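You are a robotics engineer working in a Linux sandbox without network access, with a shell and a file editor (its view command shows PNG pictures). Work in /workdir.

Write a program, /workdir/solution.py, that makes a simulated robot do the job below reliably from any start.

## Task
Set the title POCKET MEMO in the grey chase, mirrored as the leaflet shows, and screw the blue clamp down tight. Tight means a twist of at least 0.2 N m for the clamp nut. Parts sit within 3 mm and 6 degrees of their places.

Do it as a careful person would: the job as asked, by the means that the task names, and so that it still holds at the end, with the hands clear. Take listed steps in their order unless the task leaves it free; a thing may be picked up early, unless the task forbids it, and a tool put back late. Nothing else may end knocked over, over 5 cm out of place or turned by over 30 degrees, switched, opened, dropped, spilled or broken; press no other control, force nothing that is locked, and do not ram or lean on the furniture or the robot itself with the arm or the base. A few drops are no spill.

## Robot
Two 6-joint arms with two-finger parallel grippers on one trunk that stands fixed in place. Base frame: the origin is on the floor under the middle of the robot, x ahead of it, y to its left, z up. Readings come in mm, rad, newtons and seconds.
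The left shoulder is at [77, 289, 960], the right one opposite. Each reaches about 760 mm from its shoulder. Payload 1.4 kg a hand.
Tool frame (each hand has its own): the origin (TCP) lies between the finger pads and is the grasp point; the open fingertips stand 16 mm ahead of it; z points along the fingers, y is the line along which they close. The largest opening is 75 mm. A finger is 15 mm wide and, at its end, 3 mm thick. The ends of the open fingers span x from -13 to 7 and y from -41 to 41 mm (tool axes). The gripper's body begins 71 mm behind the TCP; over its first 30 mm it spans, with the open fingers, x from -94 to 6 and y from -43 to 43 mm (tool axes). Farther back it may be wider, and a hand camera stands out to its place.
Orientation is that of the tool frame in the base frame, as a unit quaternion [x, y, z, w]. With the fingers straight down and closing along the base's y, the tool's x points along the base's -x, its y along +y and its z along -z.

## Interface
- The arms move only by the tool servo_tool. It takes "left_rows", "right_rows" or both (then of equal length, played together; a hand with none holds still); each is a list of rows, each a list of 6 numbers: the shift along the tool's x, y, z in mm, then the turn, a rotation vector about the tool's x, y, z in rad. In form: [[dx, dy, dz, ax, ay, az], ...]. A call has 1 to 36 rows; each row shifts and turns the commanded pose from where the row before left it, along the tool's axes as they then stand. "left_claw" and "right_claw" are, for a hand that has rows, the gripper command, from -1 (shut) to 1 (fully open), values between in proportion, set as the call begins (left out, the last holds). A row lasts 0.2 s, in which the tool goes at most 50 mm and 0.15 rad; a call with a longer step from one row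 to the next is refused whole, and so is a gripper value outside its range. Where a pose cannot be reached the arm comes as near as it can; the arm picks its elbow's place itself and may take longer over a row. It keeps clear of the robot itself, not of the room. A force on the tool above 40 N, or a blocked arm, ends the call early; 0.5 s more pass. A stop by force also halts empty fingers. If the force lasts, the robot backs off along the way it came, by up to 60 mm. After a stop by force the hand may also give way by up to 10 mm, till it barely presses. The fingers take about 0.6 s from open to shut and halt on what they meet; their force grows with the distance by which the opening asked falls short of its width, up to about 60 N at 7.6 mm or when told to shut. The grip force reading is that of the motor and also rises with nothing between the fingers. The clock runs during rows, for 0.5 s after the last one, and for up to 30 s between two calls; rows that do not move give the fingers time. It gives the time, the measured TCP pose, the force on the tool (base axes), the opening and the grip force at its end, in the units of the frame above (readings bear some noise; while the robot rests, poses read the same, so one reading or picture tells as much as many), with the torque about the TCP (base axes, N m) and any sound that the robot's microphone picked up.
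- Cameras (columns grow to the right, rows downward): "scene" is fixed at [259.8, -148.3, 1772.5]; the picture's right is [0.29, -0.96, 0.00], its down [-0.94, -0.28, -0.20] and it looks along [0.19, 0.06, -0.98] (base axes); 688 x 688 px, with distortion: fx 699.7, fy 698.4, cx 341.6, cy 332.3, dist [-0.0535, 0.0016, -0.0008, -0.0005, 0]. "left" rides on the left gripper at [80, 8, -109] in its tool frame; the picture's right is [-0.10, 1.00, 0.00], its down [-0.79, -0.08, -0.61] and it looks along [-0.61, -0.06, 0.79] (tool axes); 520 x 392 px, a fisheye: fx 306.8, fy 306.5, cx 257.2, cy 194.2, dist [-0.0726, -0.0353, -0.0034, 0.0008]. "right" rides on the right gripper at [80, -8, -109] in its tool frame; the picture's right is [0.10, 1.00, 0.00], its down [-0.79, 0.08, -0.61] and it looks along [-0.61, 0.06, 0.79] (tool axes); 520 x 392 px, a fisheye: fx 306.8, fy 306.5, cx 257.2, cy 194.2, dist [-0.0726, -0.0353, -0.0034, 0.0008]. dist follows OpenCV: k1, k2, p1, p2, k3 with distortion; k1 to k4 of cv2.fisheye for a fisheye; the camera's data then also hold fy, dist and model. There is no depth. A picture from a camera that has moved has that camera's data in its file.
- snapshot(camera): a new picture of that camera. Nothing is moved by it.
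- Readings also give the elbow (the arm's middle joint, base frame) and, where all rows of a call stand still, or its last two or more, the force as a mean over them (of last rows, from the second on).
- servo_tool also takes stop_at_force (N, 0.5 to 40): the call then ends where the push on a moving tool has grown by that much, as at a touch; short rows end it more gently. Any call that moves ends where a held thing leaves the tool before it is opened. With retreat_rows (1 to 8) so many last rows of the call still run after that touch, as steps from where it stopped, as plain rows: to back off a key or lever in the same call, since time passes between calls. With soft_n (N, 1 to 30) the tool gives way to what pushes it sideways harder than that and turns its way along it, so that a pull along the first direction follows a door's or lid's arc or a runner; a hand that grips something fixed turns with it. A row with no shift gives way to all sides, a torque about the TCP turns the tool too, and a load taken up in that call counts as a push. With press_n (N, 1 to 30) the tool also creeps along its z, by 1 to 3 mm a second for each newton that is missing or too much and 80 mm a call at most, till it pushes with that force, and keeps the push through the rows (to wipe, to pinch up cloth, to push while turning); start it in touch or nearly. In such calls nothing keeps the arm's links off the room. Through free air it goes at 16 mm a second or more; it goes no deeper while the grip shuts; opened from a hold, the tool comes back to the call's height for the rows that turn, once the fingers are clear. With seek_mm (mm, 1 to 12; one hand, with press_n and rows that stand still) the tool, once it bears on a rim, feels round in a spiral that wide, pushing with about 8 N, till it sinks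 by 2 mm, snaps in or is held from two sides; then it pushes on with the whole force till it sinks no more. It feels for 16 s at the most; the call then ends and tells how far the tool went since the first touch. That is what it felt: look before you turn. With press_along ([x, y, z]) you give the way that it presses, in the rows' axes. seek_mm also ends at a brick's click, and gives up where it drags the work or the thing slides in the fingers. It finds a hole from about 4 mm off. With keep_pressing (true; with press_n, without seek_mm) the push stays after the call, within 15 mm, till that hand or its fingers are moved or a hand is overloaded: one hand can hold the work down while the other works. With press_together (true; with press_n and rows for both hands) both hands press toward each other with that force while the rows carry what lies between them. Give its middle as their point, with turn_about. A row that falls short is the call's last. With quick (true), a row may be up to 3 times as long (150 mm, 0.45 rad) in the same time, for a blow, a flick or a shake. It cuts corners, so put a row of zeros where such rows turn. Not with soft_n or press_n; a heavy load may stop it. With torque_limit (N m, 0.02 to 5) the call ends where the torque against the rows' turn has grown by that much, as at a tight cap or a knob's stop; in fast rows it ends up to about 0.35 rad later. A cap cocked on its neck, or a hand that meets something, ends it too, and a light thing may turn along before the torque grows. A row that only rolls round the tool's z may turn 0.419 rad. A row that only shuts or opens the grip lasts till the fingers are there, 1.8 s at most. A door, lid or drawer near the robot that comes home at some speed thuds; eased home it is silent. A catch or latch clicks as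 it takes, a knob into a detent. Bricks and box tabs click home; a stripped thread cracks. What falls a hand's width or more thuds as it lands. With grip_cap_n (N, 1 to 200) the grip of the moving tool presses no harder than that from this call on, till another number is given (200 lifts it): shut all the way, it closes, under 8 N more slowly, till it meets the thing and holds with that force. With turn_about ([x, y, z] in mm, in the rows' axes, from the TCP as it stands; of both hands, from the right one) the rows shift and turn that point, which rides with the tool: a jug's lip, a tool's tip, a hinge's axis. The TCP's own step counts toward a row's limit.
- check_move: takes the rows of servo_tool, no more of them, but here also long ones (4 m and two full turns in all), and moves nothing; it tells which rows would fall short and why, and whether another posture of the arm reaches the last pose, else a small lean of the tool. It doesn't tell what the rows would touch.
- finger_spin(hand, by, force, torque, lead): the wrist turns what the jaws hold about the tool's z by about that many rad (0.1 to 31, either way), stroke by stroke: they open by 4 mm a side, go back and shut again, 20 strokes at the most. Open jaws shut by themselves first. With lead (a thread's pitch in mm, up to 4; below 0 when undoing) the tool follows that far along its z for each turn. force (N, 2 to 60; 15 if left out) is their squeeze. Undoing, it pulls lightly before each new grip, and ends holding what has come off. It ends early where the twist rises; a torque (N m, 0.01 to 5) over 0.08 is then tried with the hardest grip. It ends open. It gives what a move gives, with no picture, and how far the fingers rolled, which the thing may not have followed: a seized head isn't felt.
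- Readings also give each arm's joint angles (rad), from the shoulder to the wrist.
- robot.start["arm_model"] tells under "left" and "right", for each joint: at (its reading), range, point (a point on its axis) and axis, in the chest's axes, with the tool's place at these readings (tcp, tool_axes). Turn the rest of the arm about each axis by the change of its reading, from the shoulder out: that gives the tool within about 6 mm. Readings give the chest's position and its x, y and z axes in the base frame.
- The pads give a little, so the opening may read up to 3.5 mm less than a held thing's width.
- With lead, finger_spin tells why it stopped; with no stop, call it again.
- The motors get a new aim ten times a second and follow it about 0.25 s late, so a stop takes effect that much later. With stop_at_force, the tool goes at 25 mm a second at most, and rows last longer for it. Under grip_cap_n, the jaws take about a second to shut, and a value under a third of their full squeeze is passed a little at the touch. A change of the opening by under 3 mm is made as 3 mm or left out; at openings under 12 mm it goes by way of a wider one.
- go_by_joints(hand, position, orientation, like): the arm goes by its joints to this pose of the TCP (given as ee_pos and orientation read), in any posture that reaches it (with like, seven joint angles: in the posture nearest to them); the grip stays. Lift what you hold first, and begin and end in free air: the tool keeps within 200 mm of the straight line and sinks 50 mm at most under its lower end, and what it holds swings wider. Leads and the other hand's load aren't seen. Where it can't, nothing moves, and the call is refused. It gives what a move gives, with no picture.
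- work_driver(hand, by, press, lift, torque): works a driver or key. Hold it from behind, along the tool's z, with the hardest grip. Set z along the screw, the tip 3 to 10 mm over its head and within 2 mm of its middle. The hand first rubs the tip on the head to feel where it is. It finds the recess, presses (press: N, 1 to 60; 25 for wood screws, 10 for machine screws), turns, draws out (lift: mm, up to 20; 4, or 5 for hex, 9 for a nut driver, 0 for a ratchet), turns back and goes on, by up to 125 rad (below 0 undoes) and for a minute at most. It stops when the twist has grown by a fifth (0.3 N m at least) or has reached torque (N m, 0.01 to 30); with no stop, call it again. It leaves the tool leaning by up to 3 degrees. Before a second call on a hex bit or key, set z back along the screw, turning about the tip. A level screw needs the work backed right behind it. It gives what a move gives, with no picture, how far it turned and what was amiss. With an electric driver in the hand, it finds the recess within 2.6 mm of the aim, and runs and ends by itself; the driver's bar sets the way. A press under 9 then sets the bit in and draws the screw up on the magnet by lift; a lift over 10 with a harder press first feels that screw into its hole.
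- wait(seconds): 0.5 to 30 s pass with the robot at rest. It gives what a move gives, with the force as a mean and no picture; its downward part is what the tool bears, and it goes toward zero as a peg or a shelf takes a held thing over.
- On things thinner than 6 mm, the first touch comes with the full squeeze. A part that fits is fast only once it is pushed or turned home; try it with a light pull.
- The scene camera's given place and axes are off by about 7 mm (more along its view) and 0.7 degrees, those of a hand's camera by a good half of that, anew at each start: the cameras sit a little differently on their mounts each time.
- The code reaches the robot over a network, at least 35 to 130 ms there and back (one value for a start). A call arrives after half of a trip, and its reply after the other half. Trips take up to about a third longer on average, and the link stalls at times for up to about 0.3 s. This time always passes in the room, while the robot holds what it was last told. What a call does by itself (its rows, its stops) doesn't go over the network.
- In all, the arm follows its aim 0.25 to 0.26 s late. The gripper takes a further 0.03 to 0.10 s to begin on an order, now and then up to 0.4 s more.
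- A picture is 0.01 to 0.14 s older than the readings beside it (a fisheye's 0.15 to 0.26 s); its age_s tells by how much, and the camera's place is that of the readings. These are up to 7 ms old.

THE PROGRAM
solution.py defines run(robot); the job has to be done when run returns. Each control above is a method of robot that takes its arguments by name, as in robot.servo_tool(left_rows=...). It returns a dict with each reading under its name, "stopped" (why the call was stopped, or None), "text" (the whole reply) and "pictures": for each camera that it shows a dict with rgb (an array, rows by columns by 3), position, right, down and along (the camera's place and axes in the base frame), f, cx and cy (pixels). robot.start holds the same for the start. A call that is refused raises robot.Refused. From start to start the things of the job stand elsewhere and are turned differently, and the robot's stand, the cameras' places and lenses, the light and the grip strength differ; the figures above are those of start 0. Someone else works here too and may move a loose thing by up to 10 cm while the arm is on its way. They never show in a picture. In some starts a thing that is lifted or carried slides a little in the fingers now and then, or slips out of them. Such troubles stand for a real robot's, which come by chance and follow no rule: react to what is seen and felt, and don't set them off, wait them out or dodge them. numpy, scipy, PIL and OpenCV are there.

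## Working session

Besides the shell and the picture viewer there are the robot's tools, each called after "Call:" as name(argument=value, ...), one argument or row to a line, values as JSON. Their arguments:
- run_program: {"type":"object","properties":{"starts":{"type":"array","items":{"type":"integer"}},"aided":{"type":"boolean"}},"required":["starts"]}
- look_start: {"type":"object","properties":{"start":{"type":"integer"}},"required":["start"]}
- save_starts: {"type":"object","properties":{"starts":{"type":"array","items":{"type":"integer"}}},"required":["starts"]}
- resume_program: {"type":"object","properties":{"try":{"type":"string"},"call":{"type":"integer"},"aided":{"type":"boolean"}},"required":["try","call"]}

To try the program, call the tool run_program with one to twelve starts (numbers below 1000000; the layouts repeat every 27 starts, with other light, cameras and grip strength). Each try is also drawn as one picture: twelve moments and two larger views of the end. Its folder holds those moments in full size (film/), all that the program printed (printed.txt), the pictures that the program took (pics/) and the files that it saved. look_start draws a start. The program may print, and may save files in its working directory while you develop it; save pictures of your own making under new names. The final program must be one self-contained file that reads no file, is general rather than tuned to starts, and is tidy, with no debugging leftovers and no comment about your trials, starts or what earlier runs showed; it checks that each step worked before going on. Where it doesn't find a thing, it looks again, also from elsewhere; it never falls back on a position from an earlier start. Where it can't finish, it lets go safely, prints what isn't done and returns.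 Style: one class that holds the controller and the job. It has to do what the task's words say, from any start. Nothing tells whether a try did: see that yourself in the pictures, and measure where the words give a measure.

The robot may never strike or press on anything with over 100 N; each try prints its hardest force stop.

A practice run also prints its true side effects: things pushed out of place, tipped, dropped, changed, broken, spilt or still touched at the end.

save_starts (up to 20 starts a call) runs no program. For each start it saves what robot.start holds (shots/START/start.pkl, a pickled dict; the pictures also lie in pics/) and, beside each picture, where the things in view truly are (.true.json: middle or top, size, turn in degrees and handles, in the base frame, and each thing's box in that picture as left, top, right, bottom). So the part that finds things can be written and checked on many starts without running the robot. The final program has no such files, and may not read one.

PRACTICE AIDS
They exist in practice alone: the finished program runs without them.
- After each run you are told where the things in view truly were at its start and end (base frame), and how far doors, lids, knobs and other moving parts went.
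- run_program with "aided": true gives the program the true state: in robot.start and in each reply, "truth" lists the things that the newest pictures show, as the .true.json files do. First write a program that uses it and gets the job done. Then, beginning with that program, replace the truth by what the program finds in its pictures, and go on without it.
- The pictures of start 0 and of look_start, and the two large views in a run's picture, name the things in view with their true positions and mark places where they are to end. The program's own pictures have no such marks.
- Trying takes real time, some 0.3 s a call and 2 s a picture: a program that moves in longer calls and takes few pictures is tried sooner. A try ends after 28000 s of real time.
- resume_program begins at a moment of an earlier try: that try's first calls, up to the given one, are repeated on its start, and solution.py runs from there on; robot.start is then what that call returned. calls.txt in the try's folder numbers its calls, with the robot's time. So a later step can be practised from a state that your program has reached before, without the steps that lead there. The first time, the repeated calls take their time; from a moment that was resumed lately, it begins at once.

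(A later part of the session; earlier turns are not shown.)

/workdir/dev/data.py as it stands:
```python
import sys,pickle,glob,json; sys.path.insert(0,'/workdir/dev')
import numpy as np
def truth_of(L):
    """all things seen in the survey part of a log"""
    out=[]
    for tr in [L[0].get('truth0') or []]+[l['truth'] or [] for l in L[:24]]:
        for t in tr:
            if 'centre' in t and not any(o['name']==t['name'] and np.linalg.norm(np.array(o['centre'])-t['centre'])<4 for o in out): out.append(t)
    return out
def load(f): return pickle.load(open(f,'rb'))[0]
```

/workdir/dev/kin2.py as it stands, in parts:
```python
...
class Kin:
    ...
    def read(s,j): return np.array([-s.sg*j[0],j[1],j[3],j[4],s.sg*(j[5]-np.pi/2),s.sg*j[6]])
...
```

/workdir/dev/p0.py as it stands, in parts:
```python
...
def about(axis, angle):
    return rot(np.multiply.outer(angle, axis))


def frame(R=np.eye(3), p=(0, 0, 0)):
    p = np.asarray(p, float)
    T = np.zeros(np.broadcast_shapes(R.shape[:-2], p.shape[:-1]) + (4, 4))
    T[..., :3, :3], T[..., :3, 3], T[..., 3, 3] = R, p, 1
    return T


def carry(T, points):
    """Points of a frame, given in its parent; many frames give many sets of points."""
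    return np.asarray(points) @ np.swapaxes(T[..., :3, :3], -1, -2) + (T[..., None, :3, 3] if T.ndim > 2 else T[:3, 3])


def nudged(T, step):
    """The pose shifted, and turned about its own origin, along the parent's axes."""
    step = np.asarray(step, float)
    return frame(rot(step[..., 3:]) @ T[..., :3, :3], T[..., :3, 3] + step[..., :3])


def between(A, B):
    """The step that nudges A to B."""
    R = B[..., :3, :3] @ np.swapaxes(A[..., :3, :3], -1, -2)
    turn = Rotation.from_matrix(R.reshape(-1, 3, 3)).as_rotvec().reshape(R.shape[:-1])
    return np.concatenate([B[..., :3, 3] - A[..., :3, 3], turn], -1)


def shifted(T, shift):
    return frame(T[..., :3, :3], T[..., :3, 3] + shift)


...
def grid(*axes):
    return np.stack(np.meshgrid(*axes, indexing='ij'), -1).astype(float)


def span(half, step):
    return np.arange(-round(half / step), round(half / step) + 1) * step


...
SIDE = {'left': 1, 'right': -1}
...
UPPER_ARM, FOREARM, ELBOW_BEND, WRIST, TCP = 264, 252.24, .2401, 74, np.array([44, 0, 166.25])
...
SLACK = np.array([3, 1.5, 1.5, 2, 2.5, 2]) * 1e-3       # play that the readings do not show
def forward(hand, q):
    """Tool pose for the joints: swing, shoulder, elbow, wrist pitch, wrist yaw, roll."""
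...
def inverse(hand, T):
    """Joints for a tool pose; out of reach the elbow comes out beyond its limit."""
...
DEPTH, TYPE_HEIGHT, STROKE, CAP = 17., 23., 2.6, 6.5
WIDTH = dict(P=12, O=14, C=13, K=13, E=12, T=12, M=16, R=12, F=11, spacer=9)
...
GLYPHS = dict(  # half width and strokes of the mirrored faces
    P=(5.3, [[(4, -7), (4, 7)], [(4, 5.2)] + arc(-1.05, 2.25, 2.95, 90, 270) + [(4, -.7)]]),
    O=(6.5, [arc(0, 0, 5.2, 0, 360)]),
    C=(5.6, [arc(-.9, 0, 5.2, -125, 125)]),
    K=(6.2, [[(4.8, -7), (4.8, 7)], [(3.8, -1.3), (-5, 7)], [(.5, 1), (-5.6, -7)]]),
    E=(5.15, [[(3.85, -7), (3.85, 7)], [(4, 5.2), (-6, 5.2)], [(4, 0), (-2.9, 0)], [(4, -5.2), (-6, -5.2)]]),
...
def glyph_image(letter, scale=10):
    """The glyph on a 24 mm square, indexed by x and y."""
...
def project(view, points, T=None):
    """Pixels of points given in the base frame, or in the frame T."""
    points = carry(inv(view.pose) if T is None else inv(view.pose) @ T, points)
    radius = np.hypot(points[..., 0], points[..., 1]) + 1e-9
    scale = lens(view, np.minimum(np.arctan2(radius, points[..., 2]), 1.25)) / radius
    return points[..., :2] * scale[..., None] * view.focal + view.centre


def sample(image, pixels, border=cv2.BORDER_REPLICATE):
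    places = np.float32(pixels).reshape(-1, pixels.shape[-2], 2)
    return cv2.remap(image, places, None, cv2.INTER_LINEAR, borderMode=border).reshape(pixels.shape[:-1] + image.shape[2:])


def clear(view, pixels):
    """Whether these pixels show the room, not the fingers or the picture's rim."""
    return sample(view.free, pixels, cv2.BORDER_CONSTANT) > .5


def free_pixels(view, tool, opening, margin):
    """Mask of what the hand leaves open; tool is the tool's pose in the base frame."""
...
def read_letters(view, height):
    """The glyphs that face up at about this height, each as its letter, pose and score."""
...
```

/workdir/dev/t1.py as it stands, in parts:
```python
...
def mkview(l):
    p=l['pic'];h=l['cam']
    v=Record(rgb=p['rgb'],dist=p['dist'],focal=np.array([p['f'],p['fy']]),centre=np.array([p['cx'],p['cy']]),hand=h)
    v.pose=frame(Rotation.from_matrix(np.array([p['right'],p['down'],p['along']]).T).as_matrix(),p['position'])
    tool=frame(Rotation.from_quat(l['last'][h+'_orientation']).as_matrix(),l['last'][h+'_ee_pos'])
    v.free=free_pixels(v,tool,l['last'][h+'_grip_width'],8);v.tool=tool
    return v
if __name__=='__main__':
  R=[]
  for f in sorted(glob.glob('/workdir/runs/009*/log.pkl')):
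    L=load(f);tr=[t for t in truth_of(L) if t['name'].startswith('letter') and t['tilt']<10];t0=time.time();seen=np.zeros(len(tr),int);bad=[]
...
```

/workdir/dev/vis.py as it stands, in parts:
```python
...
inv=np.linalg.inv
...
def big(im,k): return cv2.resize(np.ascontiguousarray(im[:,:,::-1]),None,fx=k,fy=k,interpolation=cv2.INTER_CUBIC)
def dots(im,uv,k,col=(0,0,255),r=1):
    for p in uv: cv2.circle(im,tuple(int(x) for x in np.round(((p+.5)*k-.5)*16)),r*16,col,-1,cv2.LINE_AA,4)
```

```bash
cd /workdir/dev; cat > p1.py <<'E'


# ---------------------------------------------------------------- edge models

def inside(boxes, points):
    return ((points[:, None] > boxes[:, 0]) & (points[:, None] < boxes[:, 1])).all(2).any(1)


def creases(boxes, step):
    """Rows of point, direction, two face normals and bright side, along the edges of joined boxes."""
    rows = []
    for low, high in boxes:
        for axis in range(3):
            along, u, v = np.roll(np.eye(3), -axis, 0)
            count = max(2, round((high - low) @ along / step))
            shares = grid((np.arange(count) + .5) / count, [0, 1], [0, 1]).reshape(-1, 3) @ [along, u, v]
            points = low + shares * (high - low)
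            filled = sum(inside(boxes, points + .05 * (i * u + j * v)) for i in (-1, 1) for j in (-1, 1))
            rows += [np.r_[point, along, np.zeros(9)] for point in points[filled % 2 == 1]]
    return rows


def circle(centre, radius, step, top, side):
    """The same for a level circle, whose top and side faces look up or down, out or in."""
    outward = about(Z, np.linspace(0, 2 * pi, round(2 * pi * radius / step), endpoint=False)) @ X
    return [np.r_[centre + radius * out, np.cross(Z, out), top * Z, side * out if side else top * Z, 0, 0, 0]
            for out in outward]


def outline(letter, height):
    """The same for a glyph."""
    image = glyph_image(letter)
    slope = np.stack(np.gradient(cv2.GaussianBlur(image, (0, 0), 4)) + (0 * image,), -1)
    rows = []
    for contour in cv2.findContours(np.uint8(image), cv2.RETR_LIST, cv2.CHAIN_APPROX_NONE)[0]:
        for j, i in contour[::13, 0]:
            inward = slope[i, j] / norm(slope[i, j])
            rows.append(np.r_[i / 10 - 12, j / 10 - 12, height, np.cross(Z, inward), Z, Z, inward])
    return rows


def shape(boxes, rows):
    boxes, rows = np.array(boxes, float), np.array(rows)
    return Record(boxes=boxes, low=boxes[:, 0].min(0), high=boxes[:, 1].max(0), points=rows[:, :3],
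                  along=rows[:, 3:6], faces=rows[:, 6:12].reshape(-1, 2, 3), bright=rows[:, 12:])


def block_shape(width, height, letter=None):
    half = np.array([width - TRIM[0], DEPTH - TRIM[1], height]) / 2
    body = np.array([[-half, half - RELIEF * Z * (height == TYPE_HEIGHT)]])
    return shape([[-half, half]], creases(body, 2) + (outline(letter, height / 2) if letter else []))


TRIM = (0, 0)
RELIEF = 1.5
RAIL, WALL, SLOT, STUD = 12., 71.5, 15.9, np.array([-56., 0, 18])    # in the chase's frame, from its floor
CHASE = np.array([[[-83, -36, -12], [83, 36, 0]], [[WALL, -34.6, 0], [82, 34.6, RAIL]],
                  [[-20.3, 25.45, 0], [WALL, 34.6, RAIL]], [[-20.3, -34.6, 0], [WALL, -25.45, RAIL]],
                  [[-3.1, -6.35, 0], [WALL, 6.35, RAIL]]])
CLAMP = np.array([[[22, -24, -10], [32, 24, 10]], [[-32, -13, -10], [22, 13, -5]]], float)
HOLE = np.array([-20., 0, -5])
NUT_RADIUS, NUT_HEIGHT = 13., 13.


def nut_shape():
    halves = np.array([[12, 4, 0], [9, 9, 0], [4, 12, 0]]) + Z * NUT_HEIGHT / 2
    return shape(np.stack([-halves, halves], 1),
                 [row for up in (1, -1) for radius, step, side in ((NUT_RADIUS, 2, 1), (2.8, 1.5, 0))
                  for row in circle(up * Z * NUT_HEIGHT / 2, radius, step, up, side)])


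SHAPES = {letter: block_shape(WIDTH[letter], TYPE_HEIGHT, letter) for letter in GLYPHS}
SHAPES.update(spacer=block_shape(WIDTH['spacer'], 20), block=block_shape(13, TYPE_HEIGHT), nut=nut_shape(),
              chase=shape(CHASE, creases(CHASE, 3)),
              clamp=shape(CLAMP, creases(CLAMP, 2.5) + circle(HOLE, 3.2, 1.5, 1, 0)))


def blocked(boxes, eye, points):
    """Whether the boxes hide the points from the eye."""
    rays = (points - eye)[:, None] + 1e-9
    near, far = (boxes[:, 0] + .2 - eye) / rays, (boxes[:, 1] - .2 - eye) / rays
    enter, leave = np.minimum(near, far).max(2), np.maximum(near, far).min(2)
    return ((enter < leave) & (enter < 1) & (leave > 0)).any(1)


def edges_in_view(view, kind, pose, others=()):
    """Which edge points of a part show, their pixels, the edges' normals there and their bright side."""
    model = SHAPES[kind]
    eye = carry(inv(pose), view.pose[:3, 3])
    shown = (model.faces * (eye - model.points)[:, None]).sum(2).max(1) >= 0
    shown &= ~blocked(model.boxes - [0 * Z, RELIEF * Z * (kind in GLYPHS or kind == 'block')], eye, model.points)
    for other in others:
        T = inv(other.pose) @ pose
        shown &= ~blocked(SHAPES[other.kind].boxes, carry(T, eye), carry(T, model.points))
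    pixels, ahead, lighter = project(view, model.points + .1 * np.stack([0 * model.along, model.along, model.bright]), pose)
    length = norm(ahead - pixels, axis=1)
    shown &= clear(view, pixels) & (length > .03)
    normals = (ahead - pixels)[shown, ::-1] * (-1, 1) / length[shown, None]
    return shown, pixels[shown], normals, np.sign(((lighter - pixels)[shown] * normals).sum(1))


def edge_field(view):
    """Edge strength, with the doubled direction of the gradient as its phase."""
    if view.field is None:
        smooth = cv2.GaussianBlur(view.tone, (0, 0), .7)
        gradient = (cv2.Sobel(smooth, cv2.CV_32F, 1, 0) + 1j * cv2.Sobel(smooth, cv2.CV_32F, 0, 1)) / 8
        doubled = (gradient ** 2).sum(2)
        field = doubled / (abs(doubled) + 50) * view.free
        field = np.float32(np.dstack([field.real, field.imag]))
        view.field = field - cv2.GaussianBlur(field, (0, 0), 4)
    return view.field


def sweep(views, kind, pose, turns, shifts, others=(), every=1):
    """Edge support for a part turned about the vertical and shifted: its sum, and the points that count."""
    total, count = np.zeros((2, len(turns), len(shifts)))
    for view in views:
        for i, turn in enumerate(turns):
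            turned = nudged(pose, np.r_[0, 0, 0, 0, 0, turn])
            shown, pixels, normals, _ = edges_in_view(view, kind, turned, others)
            if shown.sum() < 8:
                continue
            points = carry(turned, SHAPES[kind].points[shown][::every])
            pixels, normals = pixels[::every], normals[::every]
            slopes = project(view, points + np.eye(3)[:, None]) - pixels
            found = sample(edge_field(view), pixels + np.tensordot(shifts, slopes, 1), cv2.BORDER_CONSTANT)
            phase = np.stack([normals[:, 0] ** 2 - normals[:, 1] ** 2, 2 * normals.prod(1)], 1)
            total[i] += found.reshape(len(shifts), -1) @ np.float32(phase.ravel())
            count[i] += len(pixels)
    return total, count


def nearest_edges(view, pixels, normals, bright, reach):
    """Offsets along the normals to the likeliest edge, and its steepness."""
    steps = span(reach + 1, .5)
    places = pixels[:, None] + normals[:, None] * steps[:, None]
    profile = sum(sample(view.tone, places + (normals[:, None, ::-1] * (side, -side))) for side in (-1, 0, 1)) / 3
    change = profile[:, 2:] - profile[:, :-2]
    slope = np.where(bright[:, None] == 0, norm(change, axis=2), np.maximum(change.sum(2) * bright[:, None], 0) / 1.7)
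    before, at, after = slope[:, :-2], slope[:, 1:-1], slope[:, 2:]
    merit = np.sqrt(at) * ((at >= before) & (at >= after)) * np.exp(-(steps[2:-2] / reach) ** 2)
    best = np.arange(len(pixels)), merit.argmax(1)
    vertex = (before - after)[best] / np.minimum((before - 2 * at + after)[best], -1e-6) / 4
    return steps[2:-2][best[1]] + np.clip(vertex, -.5, .5), at[best] * (merit[best] > 0)


def misfit(mark, pose):
    """How far the marked edges lie from the part at this pose, and how that changes with a nudge."""
    points = carry(pose, mark.points)
    pixels = project(mark.view, points + np.array([0 * X, X, Y, Z])[:, None] * .1)
    push = ((pixels[1:] - pixels[0]) * mark.normals).sum(2).T / .1
    return ((mark.pixels - pixels[0]) * mark.normals).sum(1), np.hstack([push, np.cross(points - pose[:3, 3], push)])


def refine(views, kind, guess, spread, others=(), reaches=(3, 2, 2, 1.5)):
    """Fits a part's edges in the views; spread holds the likely nudges of the guess as its columns."""
    amounts, pose, marks = np.zeros(spread.shape[1]), guess, []
    for reach in reaches:
        marks = []
        for view in views:
            shown, pixels, normals, bright = edges_in_view(view, kind, pose, others)
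            if shown.sum() >= 12:
                offsets, slope = nearest_edges(view, pixels, normals, bright, reach)
                marks.append(Record(view=view, points=SHAPES[kind].points[shown], normals=normals,
                                    pixels=pixels + normals * offsets[:, None], strength=slope ** 2 / (slope ** 2 + 30)))
        if not marks:
            return Record(kind=kind, pose=guess, marks=[], score=0, count=0)
        linear, start = [misfit(mark, pose) for mark in marks], amounts
        for _ in range(4):
            matrix, vector = np.eye(len(amounts)), 0
            for mark, (gap, change) in zip(marks, linear):
                change = change @ spread
                mark.weights = mark.strength / (1 + ((gap - change @ (amounts - start)) / (.45 * reach)) ** 2) ** 2
                weighted = change.T * mark.weights * min(.7, 50 / (mark.weights.sum() + 1e-9))
                matrix, vector = matrix + weighted @ change, vector + weighted @ (gap + change @ start)
            amounts = np.linalg.solve(matrix, vector)
        pose = nudged(guess, spread @ amounts)
    weights = np.concatenate([mark.weights for mark in marks])
    return Record(kind=kind, pose=pose, marks=marks, score=weights.mean(), count=len(weights))


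def loose(across, height, tilt, turn):
    """The spread of a pose: mm across and in height, degrees of tilt and of turn."""
    return np.diag([across, across, height, *radians([tilt, tilt, turn])])


# ---------------------------------------------------------------- the hands' true places

# Likely size of a hand's errors: joint zeros, joint flex, the shoulder's place, the camera's mount.
ERRORS = np.r_[radians([1.5, 1.5, 1.5, 2, 2, 2]), radians([1, 1, 1]), 1, 1, 3, 3, 3, 3, radians([.5, .5, .5])]


def true_tool(hand, q, errors):
    """Where the tool is at these joint readings."""
    shoulder, elbow, pitch = q[1:4]
    wrist = np.sin(shoulder + elbow + pitch)
    forearm = np.sin(shoulder + elbow - ELBOW_BEND)
    load = np.array([.5 * np.sin(shoulder) + .5 * forearm + .2 * wrist, .5 * forearm + .2 * wrist, wrist])
    flex = errors[..., 6:9] * load @ np.eye(6)[1:4]
    return shifted(forward(hand, q + errors[..., :6] + flex), errors[..., 9:12])


def true_camera(hand, q, errors, mount):
    return true_tool(hand, q, errors) @ nudged(mount, errors[..., 12:])
E
cat > est.py <<'E'
from data import *
import time
exec(open('/workdir/dev/p0.py').read()+open('/workdir/dev/p1.py').read())
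np.set_printoptions(precision=2,suppress=True,linewidth=200)
def mkview(l,mount=None):
    p=l['pic'];h=l['cam']
    v=Record(rgb=p['rgb'],dist=p['dist'],focal=np.array([p['f'],p['fy']]),centre=np.array([p['cx'],p['cy']]),hand=h,field=None)
    v.pose=frame(Rotation.from_matrix(np.array([p['right'],p['down'],p['along']]).T).as_matrix(),p['position'])
    tool=frame(Rotation.from_quat(l['last'][h+'_orientation']).as_matrix(),l['last'][h+'_ee_pos'])
    v.free=free_pixels(v,tool,l['last'][h+'_grip_width'],8);v.tool=tool;v.read=v.pose
    v.tone=cv2.GaussianBlur(np.float32((v.rgb/130)**1.3*100),(0,0),.5)
    return v
def views_of(L):
    V=[mkview(l) for l in L];M={}
    for h in SIDE:
        Ts=np.array([inv(v.tool)@v.pose for v in V if v.hand==h])
        M[h]=nudged(Ts[0],np.median(between(Ts[0],Ts),0))
    for v in V: v.mount=M[v.hand];v.q=inverse(v.hand,v.read@inv(v.mount))
    return V
def adjust(V,things,marks,rounds=6,E=ERRORS,SL=SLACK,init=None):
    n=len(E);iv={id(v):2*n+6*len(things)+6*i for i,v in enumerate(V)};it={id(t):2*n+6*i for i,t in enumerate(things)}
    sig=np.r_[E,E,np.concatenate([np.diag(t.spread) for t in things]),np.tile(SL,len(V))];x=np.zeros(len(sig)) if init is None else init
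    for r in range(rounds+1):
        for t in things: t.pose=nudged(t.prior,x[it[id(t)]:][:6])
        for v in V:
            e=x[n*(v.hand=='right'):][:n].copy();e[:6]+=x[iv[id(v)]:][:6]
            Ts=true_camera(v.hand,v.q,e+np.vstack([np.zeros(n),1e-4*np.eye(n)]),v.mount);v.pose=Ts[0];v.J=between(Ts[0],Ts[1:]).T/1e-4
        if r==rounds: break
        H=np.diag(sig**-2.);b=-x/sig**2;cost=0
        for m in marks:
            v=m.view;gap,ch=misfit(m,m.thing.pose);lever=m.thing.pose[:3,3]-v.pose[:3,3]
            G=-np.vstack([v.J[:3]+np.cross(v.J[3:].T,lever).T,v.J[3:]]);G=np.hstack([G,np.eye(6),G[:,:6]])
            idx=np.r_[n*(v.hand=='right')+np.arange(n),it[id(m.thing)]+np.arange(6),iv[id(v)]+np.arange(6)]
            w=m.weights*min(.7,50/m.weights.sum());m.rms=np.sqrt((w*gap**2).sum()/w.sum())
            s=max(1,30*.5**r) if init is None else 1;w=w/(s*s+m.rms**2)
            H[np.ix_(idx,idx)]+=G.T@(ch.T*w)@ch@G;b[idx]+=G.T@(ch.T@(w*gap))
        x=x+np.linalg.solve(H,b)
    return x,np.linalg.inv(H)
def kind_of(t):
    n=t['name']
    return n[7].upper() if n.startswith('letter') else {'type spacer':'spacer','type chase':'chase','line clamp':'clamp','clamp nut':'nut'}.get(n)
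def truth_things(L):
    out=[]
    for t in truth_of(L):
        k=kind_of(t)
        if k is None or t['tilt']>3: continue
        m=SHAPES[k];p=np.r_[t['centre'][:2],round((t['foot_top_z'][0]-740)/8)*8+740-m.low[2]]
        out.append(Record(kind=k,prior=frame(about(Z,radians(t['yaw'])),p),spread=loose(.35,.1,.1,.4 if k!='nut' else 1e-3)));out[-1].pose=out[-1].prior
    return out
def glyph_mark(d,t):
    P=np.array([[4,0,0],[-4,0,0],[0,4,0],[0,-4,0]]*2,float)*(d.kind!='O');N=np.repeat(np.eye(2),4,0)
    return Record(view=d.view,thing=t,points=P+Z*11.5,pixels=project(d.view,P,d.pose),normals=N,weights=np.ones(8))
def calibrate_truth(L,nv=24):
    V=views_of(L);things=truth_things(L);marks=[]
    for v in V[:24]:
        for d in read_letters(v,767):
            c=[t for t in things if t.kind==d.kind and norm(t.pose[:2,3]-d.pose[:2,3])<40 and (d.kind=='O' or abs(between(t.pose,d.pose)[5])<.3)]
            if len(c)==1 and d.score>.75: marks.append(glyph_mark(d,c[0]))
    V=V[:nv];x,C=adjust(V,things,marks,8)
    for rep in range(2):
        marks=[]
        for v in V:
            for t in things:
                if norm(t.pose[:3,3]-v.pose[:3,3])>330: continue
                oth=[o for o in things if o is not t and norm(o.pose[:3,3]-t.pose[:3,3])<110]
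                sh=grid(span(3,1),span(3,1),[0]).reshape(-1,3);s,c=sweep([v],t.kind,t.pose,[0],sh,oth)
                if c.max()<.3*len(SHAPES[t.kind].points): continue
                f=refine([v],t.kind,shifted(t.pose,sh[s.argmax()]),loose(2,1.5,.7,2),oth)
                if f.score>.45: m=f.marks[0];m.thing=t;m.fit=f;marks.append(m)
        x,C=adjust(V,things,marks,3,init=x)
    return V,things,marks,x,C
if __name__=='__main__':
    out=[]
    for f in sorted(glob.glob('/workdir/runs/009*/log.pkl')+glob.glob('/workdir/runs/010*/log.pkl')):
        t0=time.time();L=load(f);V,things,marks,x,C=calibrate_truth(L,200);n=len(ERRORS)
        sl=x[2*n+6*len(things):].reshape(-1,6)
        print(f[-11:-8],len(marks),'rms %.2f'%np.median([m.rms for m in marks]),'slack',(sl.std(0)*1e3).round(1),'%.0fs'%(time.time()-t0))
        for e in x[:2*n].reshape(2,n): print('    ',np.degrees(e[:9]).round(1),e[9:15].round(1),np.degrees(e[15:]).round(1))
        for v in V: v.field=None
        out.append((f,V,things,marks,x))
        pickle.dump(out.pop(),open(f.replace('log.pkl','cal.pkl'),'wb'))
E
python3 est.py
```

```text
108 71 rms 0.28 slack [1.3 0.9 0.5 1.  0.9 0.8] 3s
     [-0.9 -0.6  1.  -1.7  2.1  3.4 -0.   0.3  1.1] [-1.5  0.3 -2.8  0.5  1.4 -3.1] [-0.4 -0.2 -0.3]
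     [ 0.5 -1.4  1.3 -2.3 -0.4  1.9  0.7  0.3  1.2] [-3.2  0.2 -1.7 -2.5 -6.4 -5.4] [ 0.4 -0.5  0.3]
111 66 rms 0.31 slack [1.8 0.8 0.7 0.9 1.6 1.1] 3s
     [ 0.2  0.6 -1.5  1.6  0.3  0.9  0.4 -0.1  0.9] [ 1.   0.4  0.3  0.7  1.3 -3.7] [-0.2 -0.1 -0.1]
     [ 0.2  0.1 -0.2  0.9 -0.4  2.3  0.4 -0.2  1. ] [ 2.5  0.6  1.5 -3.8 -2.  -2.7] [-0.  -0.1 -0. ]
113 71 rms 0.34 slack [3.5 1.2 1.  1.6 1.9 1.4] 3s
     [-0.  -2.4  3.1 -6.1 -0.8  0.5  0.2  1.   2.7] [-11.5   0.   -7.2   4.5  -1.4 -10. ] [-0.6 -1.1  0.1]
     [-0.4  1.3 -0.2  0.9  0.5  2.3  0.4 -0.2 -0. ] [  1.4  -0.    2.3 -10.   -1.2   0.7] [ 0.2  0.3 -0. ]
115 80 rms 0.28 slack [1.4 0.7 0.5 0.9 1.3 1.3] 3s
     [-0.9 -0.9  0.4 -1.7  1.4 -0.8  0.3  0.4  1.6] [-3.4 -0.8 -1.9  3.8 -0.2 -2.2] [-0.6 -0.3  0.1]
     [ 0.4 -0.8  0.8 -0.9 -0.7  0.2  0.6  0.2  0.9] [-0.  -0.6 -0.3  1.7  2.4 -2.2] [ 0.1 -0.2 -0.2]
118 69 rms 0.29 slack [1.9 0.9 0.7 1.1 1.1 0.8] 3s
     [-0.1  0.7 -0.8  1.6  0.3 -0.5  0.6 -0.3  0.4] [ 2.3  0.3  2.8 -1.2 -2.1 -0.5] [-0.1  0.3  0.2]
     [-0.3 -0.4  0.4 -0.3  1.5  0.1  0.6  0.1  0.5] [ 0.6 -1.2 -0.   1.2 -0.7 -0.6] [ 0.3 -0.5  0. ]
120 70 rms 0.27 slack [2.2 1.2 1.  1.3 2.4 1.2] 3s
     [ 0.2 -0.1  0.4 -0.1 -0.9 -2.   0.2  0.2  0.6] [ 1.4  0.7 -0.6  1.8 -0.6 -2.4] [ 0.3 -0.1  0.2]
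     [ 0.1  2.2 -0.7  1.8 -1.5 -0.2 -0.2 -0.2  0.1] [ 4.  -0.3  2.1 -5.4 -0.  -0.9] [-0.   0.2  0. ]
123 72 rms 0.29 slack [2.6 1.  0.8 1.1 1.9 1.1] 3s
     [-0.1  1.3 -0.4  1.9  1.   0.8 -0.3 -0.3  1.1] [ 5.4 -0.1  0.7  1.7  3.2 -1.3] [ 0.  -0.  -0.2]
     [-0.9 -0.9  0.1 -0.2  3.1 -0.9  0.7  0.4  1.2] [-0.2 -3.1 -1.6  6.6  1.1 -6.4] [ 0.3 -0.  -0. ]
125 66 rms 0.31 slack [3.1 0.7 0.8 1.2 2.3 1.5] 3s
     [-0.6 -0.8  0.3 -1.5  0.7 -1.   0.5  0.1  1. ] [-2.7 -0.2 -1.8 -0.8 -4.7 -2.3] [-0.6 -0.6  0.3]
     [ 0.2  3.  -2.   4.1 -0.9  1.5 -0.6 -0.9  1.1] [ 8.   0.5  1.5  2.2 -0.7 -3.5] [ 0.   0.5 -0.1]
130 67 rms 0.31 slack [2.1 1.  0.7 1.3 1.8 0.9] 3s
     [ 0.3 -1.7  1.5 -2.6 -1.3 -2.7  0.9  0.4  1.3] [-2.9 -0.5  0.3  1.6 -0.5 -5.2] [-0.1 -0.5  0.2]
     [-0.3  0.1  0.7 -0.6  0.7 -1.3  0.3  0.2  0.8] [ 2.2 -1.2  0.6 -0.4  2.5 -1.2] [ 0.3  0.3 -0.1]
132 66 rms 0.29 slack [2.1 0.7 0.8 1.4 1.5 1.1] 3s
     [ 0.5  0.6  0.5  0.3 -1.8  1.6 -0.   0.2  0.4] [ 3.5  2.5 -0.4 -1.1 -2.1 -0.1] [0.1 0.  0. ]
     [ 0.5 -2.1  1.7 -3.  -0.9  0.5  1.2  0.9  1.1] [-3.9 -0.5 -0.9  1.2  2.5 -4.8] [ 0.5 -0.5 -0.2]
133 67 rms 0.31 slack [2.7 1.  1.  1.4 3.2 1.6] 3s
     [-0.7  0.8  0.2  0.8  2.6  3.2 -0.4 -0.1  0.9] [ 4.7  0.4  1.  -2.3  0.2 -0.4] [-0.1 -0.3 -0.2]
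     [-0.4  1.3 -1.1  2.4  0.4 -1.7  0.  -0.3  0.7] [ 4.8 -0.8  2.1 -1.   1.4 -4.2] [ 0. -0.  0.]
134 77 rms 0.28 slack [2.5 1.7 1.6 1.8 2.5 1.2] 3s
     [ 0.5  1.7 -1.8  3.5  0.5  0.7  1.3 -0.1  1.4] [ 3.8  0.9  4.  -5.4  4.  -4.9] [-0.3  0.2 -0.3]
     [ 0.2 -1.6  1.6 -2.8 -0.3 -0.4  0.7  0.7  1.4] [-3.8  0.4 -2.4  0.4 -0.4 -2.5] [ 0.4 -0.   0. ]
138 337 rms 0.31 slack [2.5 1.4 1.  1.5 1.8 3. ] 9s
     [ 0.1  0.7 -0.   1.1  0.7  1.3 -0.1 -0.9  0.8] [ 2.3  0.1 -1.1 -0.2 -2.9 -1.8] [-0.2 -0.2  0.1]
     [ 0.3 -0.2  0.4  1.  -0.9  1.6  0.4 -0.6  0.7] [ 4.3  1.  -1.7  4.2  1.8 -3.5] [-0.2 -0.2 -0.2]
142 467 rms 0.30 slack [2.6 1.  0.7 1.5 1.9 2.5] 11s
     [-0.7 -0.9  0.7 -2.4  1.9 -1.6  0.7 -0.4  0.5] [-7.7 -0.6  0.9 -5.4  1.  -3.5] [-0.2 -0.3  0. ]
     [ 0.2 -0.9  0.9 -0.3 -0.7  0.8  0.8 -1.1  0.8] [ 0.2  0.3 -1.6  3.5 -0.  -3.9] [-0.1  0.  -0.1]
159 306 rms 0.31 slack [2.8 1.3 0.9 1.5 2.4 2.5] 8s
     [ 0.5 -0.2  0.3  1.5 -1.9  1.8  0.3 -0.5  0.8] [ 6.7  4.8 -2.1 -2.  -3.1 -0.5] [0.6 0.  0.1]
     [ 0.5 -1.1  0.5 -2.1 -1.2  0.5  1.1 -1.   0.5] [-8.4 -0.4 -2.5 -7.7 -0.1 -0.1] [ 0.  -0.1  0. ]
```

```bash
cd /workdir/dev; cat > a.py <<'E'
from est import *
from vis import big,dots
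ims=[]
for f in sorted(glob.glob('/workdir/runs/009*/log.pkl'))[:4]:
    L=load(f);V=views_of(L)
    for h in SIDE:
        vs=[v for v in V if v.hand==h];v=vs[0];im=np.percentile([x.rgb for x in vs],70,axis=0).astype(np.uint8)
        print(h,v.mount[:3,3].round(1),v.mount[:3,2].round(3),v.focal)
        k=5;B=big(np.clip(im*1.2,0,255).astype(np.uint8),k);tool=v.pose@inv(v.mount)
        for s in (1,-1):
            for a,b in (((6.5,3,16),(6.5,6,-12)),((6.5,0,16),(6.5,0,-40)),((-2,0,16),(-45,0,-30)),((6.5,0,16),(-2,0,16))):
                dots(B,project(v,(np.linspace(a,b,12)+Y*37.5)*(1,s,1),tool),k)
        c=project(v,np.array([[6.5,-37.5,16],[6.5,37.5,16]]),tool).round().astype(int)
        ims+=[B[(y-15)*k:(y+65)*k,(x-40)*k:(x+40)*k] for x,y in c]
cv2.imwrite('/workdir/v/a.png',np.vstack([np.hstack(ims[i:i+4]) for i in range(0,12,4)]))
E
python3 a.py
```

```text
left [  80.5    8.1 -109. ] [-0.61 -0.06  0.79] [306.8 306.5]
right [  80.3   -7.7 -109.7] [-0.61  0.06  0.79] [306.8 306.5]
left [  79.9    7.4 -108.7] [-0.61 -0.06  0.79] [306.8 306.5]
right [  80.    -8.1 -109.8] [-0.61  0.06  0.79] [306.8 306.5]
left [  79.5    8.2 -108.9] [-0.61 -0.06  0.79] [306.8 306.5]
right [  79.9   -7.8 -109.7] [-0.61  0.06  0.79] [306.8 306.5]
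left [  80.7    8.4 -108.7] [-0.61 -0.06  0.79] [306.8 306.5]
right [  80.1   -7.4 -109.8] [-0.61  0.06  0.79] [306.8 306.5]
```

View /workdir/v/a.png

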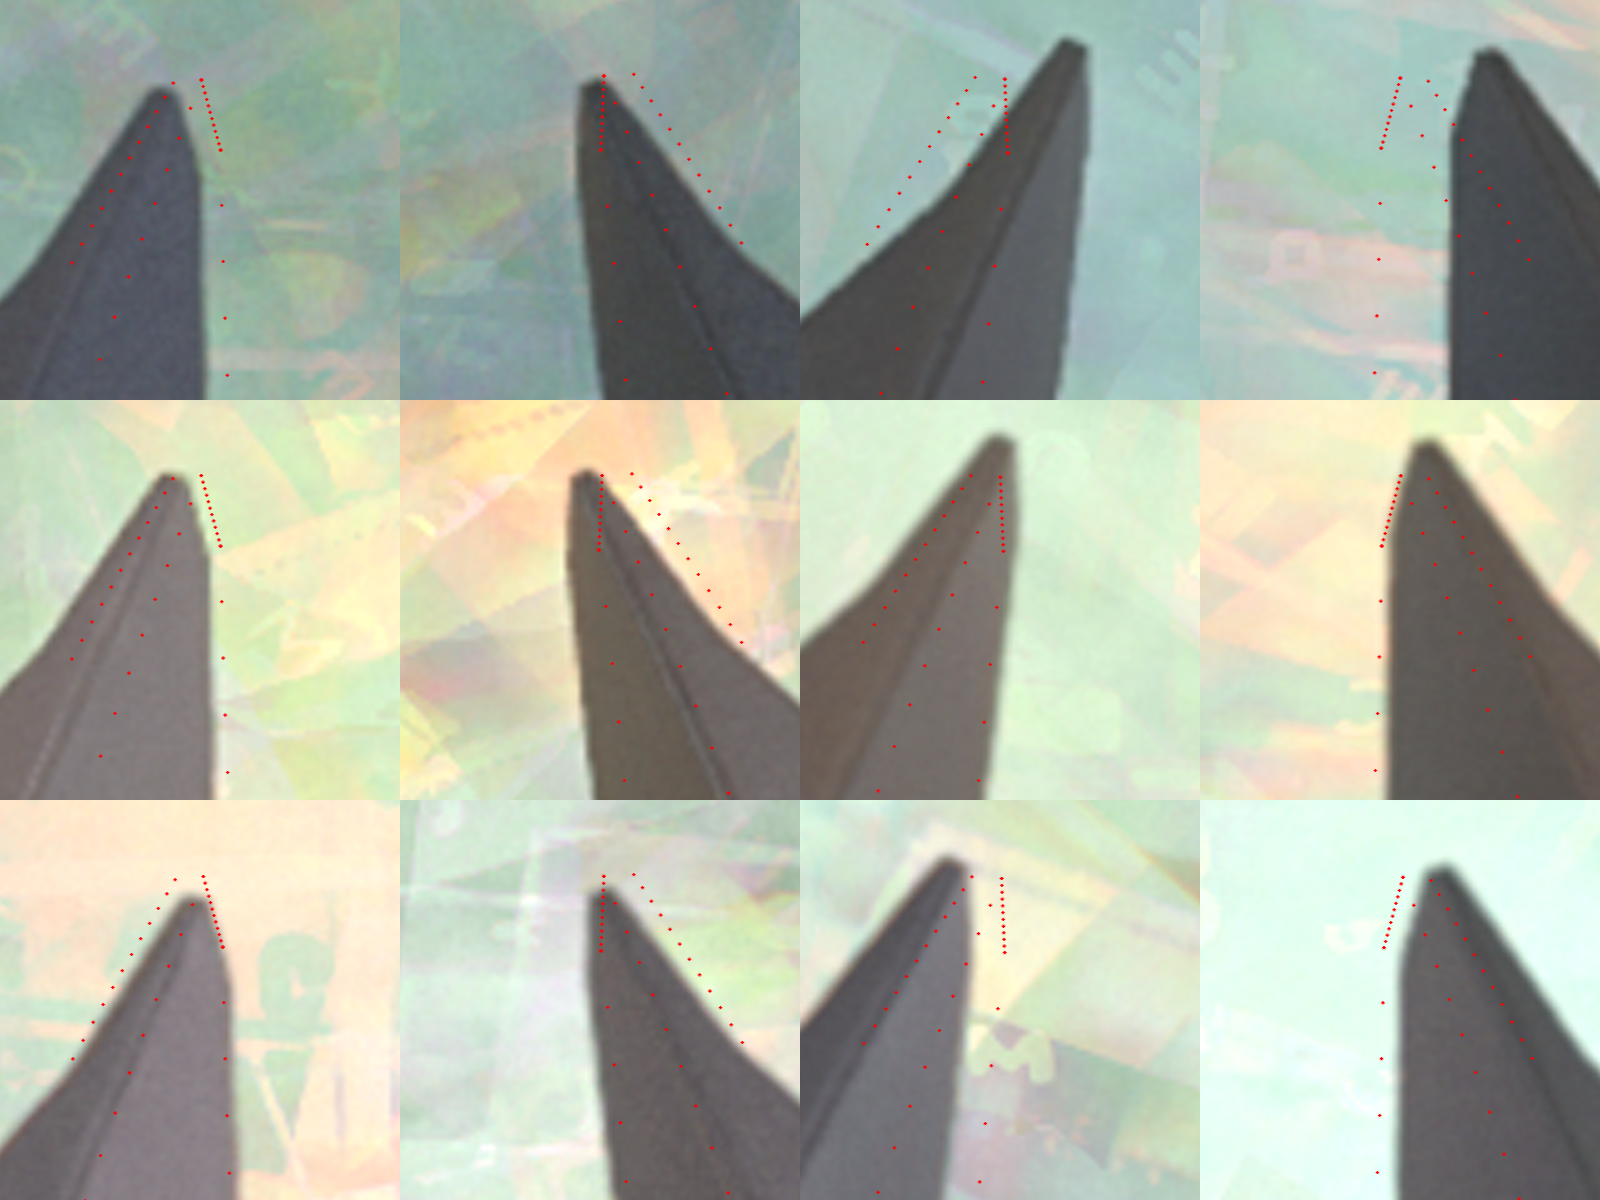

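```bash
cd /workdir/dev; cat > fing.py <<'E'
from est import *
from scipy.optimize import least_squares
def finger_rows(g):
    # g: tip outer y, kink outer y, kink z, tip back x, flare x at z=-30, far outer y
    lines=[((6.5,g[0],15),(6.5,g[1],g[2]),Y),((6.5,g[1],g[2]),(6.5,g[5],-45),Y),((6.5,g[6],16),(g[3],g[6],16),-Y),((g[3],g[6],16),(g[4],g[6],-30),-Y),((6.5,.5,16),(6.5,2,16),Z)]
    rows=[]
    for s in (1,-1):
        for (a,b,out),n in zip(lines,(14,12,4,14,2)):
            a,b=np.array(a,float),np.array(b,float)
            for t in (np.arange(n)+.7)/(n+.4): rows.append(np.r_[(a+(b-a)*t+Y*37.5)*(1,s,1),(b-a)/norm(b-a)*(1,s,1),np.zeros(6),out*np.array([1,s,1])])
    return shape([[[0,0,0],[0,0,0]]],rows)
g0=np.array([2.6,6,-12,-2,-45,20,0])
def finger_view(vs):
    v=Record(**vars(vs[0]));v.rgb=np.percentile([x.rgb for x in vs],70,axis=0);v.tone=cv2.GaussianBlur(np.float32((v.rgb/130)**1.3*100),(0,0),.5)
    v.free=np.ones(v.rgb.shape[:2],np.float32);v.field=None;v.pose=v.mount;return v
def fit_fingers(v):
    sh=grid(span(10,.5),span(10,.5),[0]).reshape(-1,3);s,c=sweep([v],'fingers',np.eye(4),[0],sh)
    return refine([v],'fingers',shifted(np.eye(4),sh[s.argmax()]),loose(4,4,.6,.6),(),(5,4,3,2,2,1.5))
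if __name__=='__main__':
    FV=[]
    for f in sorted(glob.glob('/workdir/runs/009*/log.pkl')+glob.glob('/workdir/runs/010*/log.pkl')):
        L=load(f)[:24];V=views_of(L)
        for h in SIDE: FV.append(finger_view([v for v in V if v.hand==h]));FV[-1].w=np.mean([l['last'][h+'_grip_width'] for l in L])
    print({(round(v.focal[0],1),round(v.centre[0],1),round(v.w,1)) for v in FV})
    g=g0.copy()
    for it in range(4):
        SHAPES['fingers']=finger_rows(g);F=[fit_fingers(v) for v in FV]
        D=np.array([between(np.eye(4),f.pose) for f in F]);print(g,'score',np.mean([f.score for f in F]),np.min([f.score for f in F]),'mean',D.mean(0)[:3],np.degrees(D.mean(0)[3:]),'sd',D.std(0)[:3],np.degrees(D.std(0)[3:]))
        H=np.diag(np.array([1,1,3,2,5,3,.3])**-2.);b=H@(g0-g);S=loose(3,3,.4,.4)
        for f in F:
            m=f.marks[0];assert len(m.points)==len(SHAPES['fingers'].points)
            gap,ch=misfit(m,f.pose);J=[]
            for i in range(len(g)):
                m2=Record(**vars(m));m2.points=finger_rows(g+.01*np.eye(len(g))[i]).points;J.append((gap-misfit(m2,f.pose)[0])/.01)
            J=np.array(J).T;r=gap+ch@between(np.eye(4),f.pose);W=inv(ch@S@S@ch.T+np.diag(.2/(m.weights+1e-3)))
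            H+=J.T@W@J;b+=J.T@W@r
        g=g+np.linalg.solve(H,b)
    pickle.dump((g,F),open('fing.pkl','wb'))
    print(np.array([np.mean([misfit(f.marks[0],f.pose)[0] for f in F],0)]).reshape(2,-1).round(1))
E
python3 fing.py
```

```text
{(np.float64(306.8), np.float64(257.2), np.float64(75.0)), (np.float64(306.8), np.float64(257.2), np.float64(74.9)), (np.float64(306.8), np.float64(257.2), np.float64(75.1))}
[  2.6   6.  -12.   -2.  -45.   20.    0. ] score 0.47082020275908226 0.24744049014510366 mean [0.82 0.26 0.49] [ 0.03 -0.1  -0.01] sd [3.06 2.7  2.25] [0.17 0.08 0.13]
[  1.95   6.62 -12.45  -6.13 -41.78  20.15   0.02] score 0.7261525313131536 0.330269709777799 mean [0.66 0.3  0.31] [ 0.03 -0.05 -0.  ] sd [3.16 2.79 2.3 ] [0.16 0.14 0.14]
[  2.     6.84 -12.44  -6.71 -40.54  20.38  -0.04] score 0.7614429336120008 0.3554058855712185 mean [0.53 0.31 0.13] [ 0.03 -0.04  0.01] sd [3.15 2.8  2.31] [0.16 0.15 0.14]
[  2.12   6.94 -12.26  -6.97 -39.88  20.54  -0.06] score 0.7740939677810975 0.3707996889955135 mean [0.43 0.19 0.01] [ 0.03 -0.04 -0.  ] sd [3.12 2.65 2.34] [0.16 0.16 0.16]
[[ 0.1 -0.1 -0.  -0.  -0.1 -0.1 -0.1 -0.   0.   0.   0.1  0.1 -0.1 -0.1  0.  -0.   0.  -0.  -0.  -0.   0.  -0.1  0.   0.  -0.1 -0.1 -0.1 -0.   0.1 -0.1 -0.5 -0.2  0.1  0.2  0.4  0.3  0.2  0.1 -0.
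  -0.1 -0.3 -0.4 -0.5 -0.7  0.5  0.8]
 [-0.   0.1 -0.1 -0.1 -0.1 -0.  -0.1 -0.1 -0.1 -0.1 -0.  -0.  -0.1 -0.  -0.  -0.  -0.  -0.1  0.  -0.   0.  -0.1 -0.  -0.1 -0.  -0.1 -0.  -0.2 -0.1  0.   0.2  0.  -0.2 -0.3 -0.4 -0.4 -0.3 -0.2 -0.
   0.1  0.2  0.4  0.4  0.6 -1.6 -1.4]]
```

```bash
cd /workdir/dev; python3 - <<'E'
import re
s=open('fing.py').read()
s=s.replace("sh=grid(span(10,.5),span(10,.5),[0]).reshape(-1,3);","sh=grid(span(10,.6),span(10,.6),span(9,1.5)).reshape(-1,3)@v.pose[:3,:3].T;")
s=s.replace("(5,4,3,2,2,1.5)","(3,2,2,1.5)").replace("g0=np.array([2.6,6,-12,-2,-45,20,0])","g0=np.array([2.1,6.9,-12.3,-7,-40,20.5,0,16])").replace("((6.5,.5,16),(6.5,2,16),Z)","((6.5,.3,g[7]),(6.5,1.5,g[7]),Z)").replace("[1,1,3,2,5,3,.3]","[1,1,3,2,5,3,.3,1]")
s=s.replace("    print(np.array([np.mean(","    print(np.array([f.score for f in F]))\n    0 and print(np.array([np.mean(")
open('fing.py','w').write(s)
E
python3 fing.py; cat > a.py <<'E'
from fing import *
from vis import big,dots
g,F=pickle.load(open('fing.pkl','rb'));ims=[]
for f in sorted(F,key=lambda f:f.score)[:2]+F[:2]:
    m=f.marks[0];v=m.view;k=3;B=big(np.clip(v.rgb*1.2,0,255).astype(np.uint8),k);dots(B,project(v,m.points,f.pose),k);ims.append(B[120*k:300*k,120*k:390*k])
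cv2.imwrite('/workdir/v/a.png',np.vstack([np.hstack(ims[:2]),np.hstack(ims[2:])]))
E
python3 a.py
```

```text
{(np.float64(306.8), np.float64(257.2), np.float64(75.0)), (np.float64(306.8), np.float64(257.2), np.float64(74.9)), (np.float64(306.8), np.float64(257.2), np.float64(75.1))}
[  2.1   6.9 -12.3  -7.  -40.   20.5   0.   16. ] score 0.814440057674536 0.7821603177077093 mean [ 0.88  0.03 -0.6 ] [ 0.04 -0.04 -0.01] sd [3.39 2.72 3.29] [0.15 0.14 0.15]
[  2.15   7.04 -12.72  -7.56 -39.89  20.46   0.18  14.83] score 0.8269765994658396 0.7811239420574805 mean [ 0.69  0.03 -0.1 ] [ 0.04 -0.09 -0.01] sd [3.4  2.72 3.29] [0.15 0.13 0.16]
[  2.07   7.   -12.86  -7.93 -39.84  20.35   0.2   13.98] score 0.8547758854645764 0.8005704204683546 mean [0.77 0.04 0.  ] [ 0.04 -0.07  0.01] sd [3.4  2.72 3.29] [0.16 0.14 0.16]
[  2.03   6.98 -12.91  -8.16 -39.83  20.31   0.21  13.8 ] score 0.8569031327679648 0.8022682873495431 mean [0.8  0.04 0.03] [ 0.04 -0.05  0.01] sd [3.4  2.72 3.29] [0.16 0.14 0.17]
[0.82 0.8  0.84 0.86 0.86 0.87 0.86 0.88 0.87 0.87 0.85 0.87 0.88 0.85 0.87 0.84 0.88 0.88 0.88 0.85 0.87 0.88 0.81 0.87 0.88 0.85 0.86 0.8  0.85 0.86]
```

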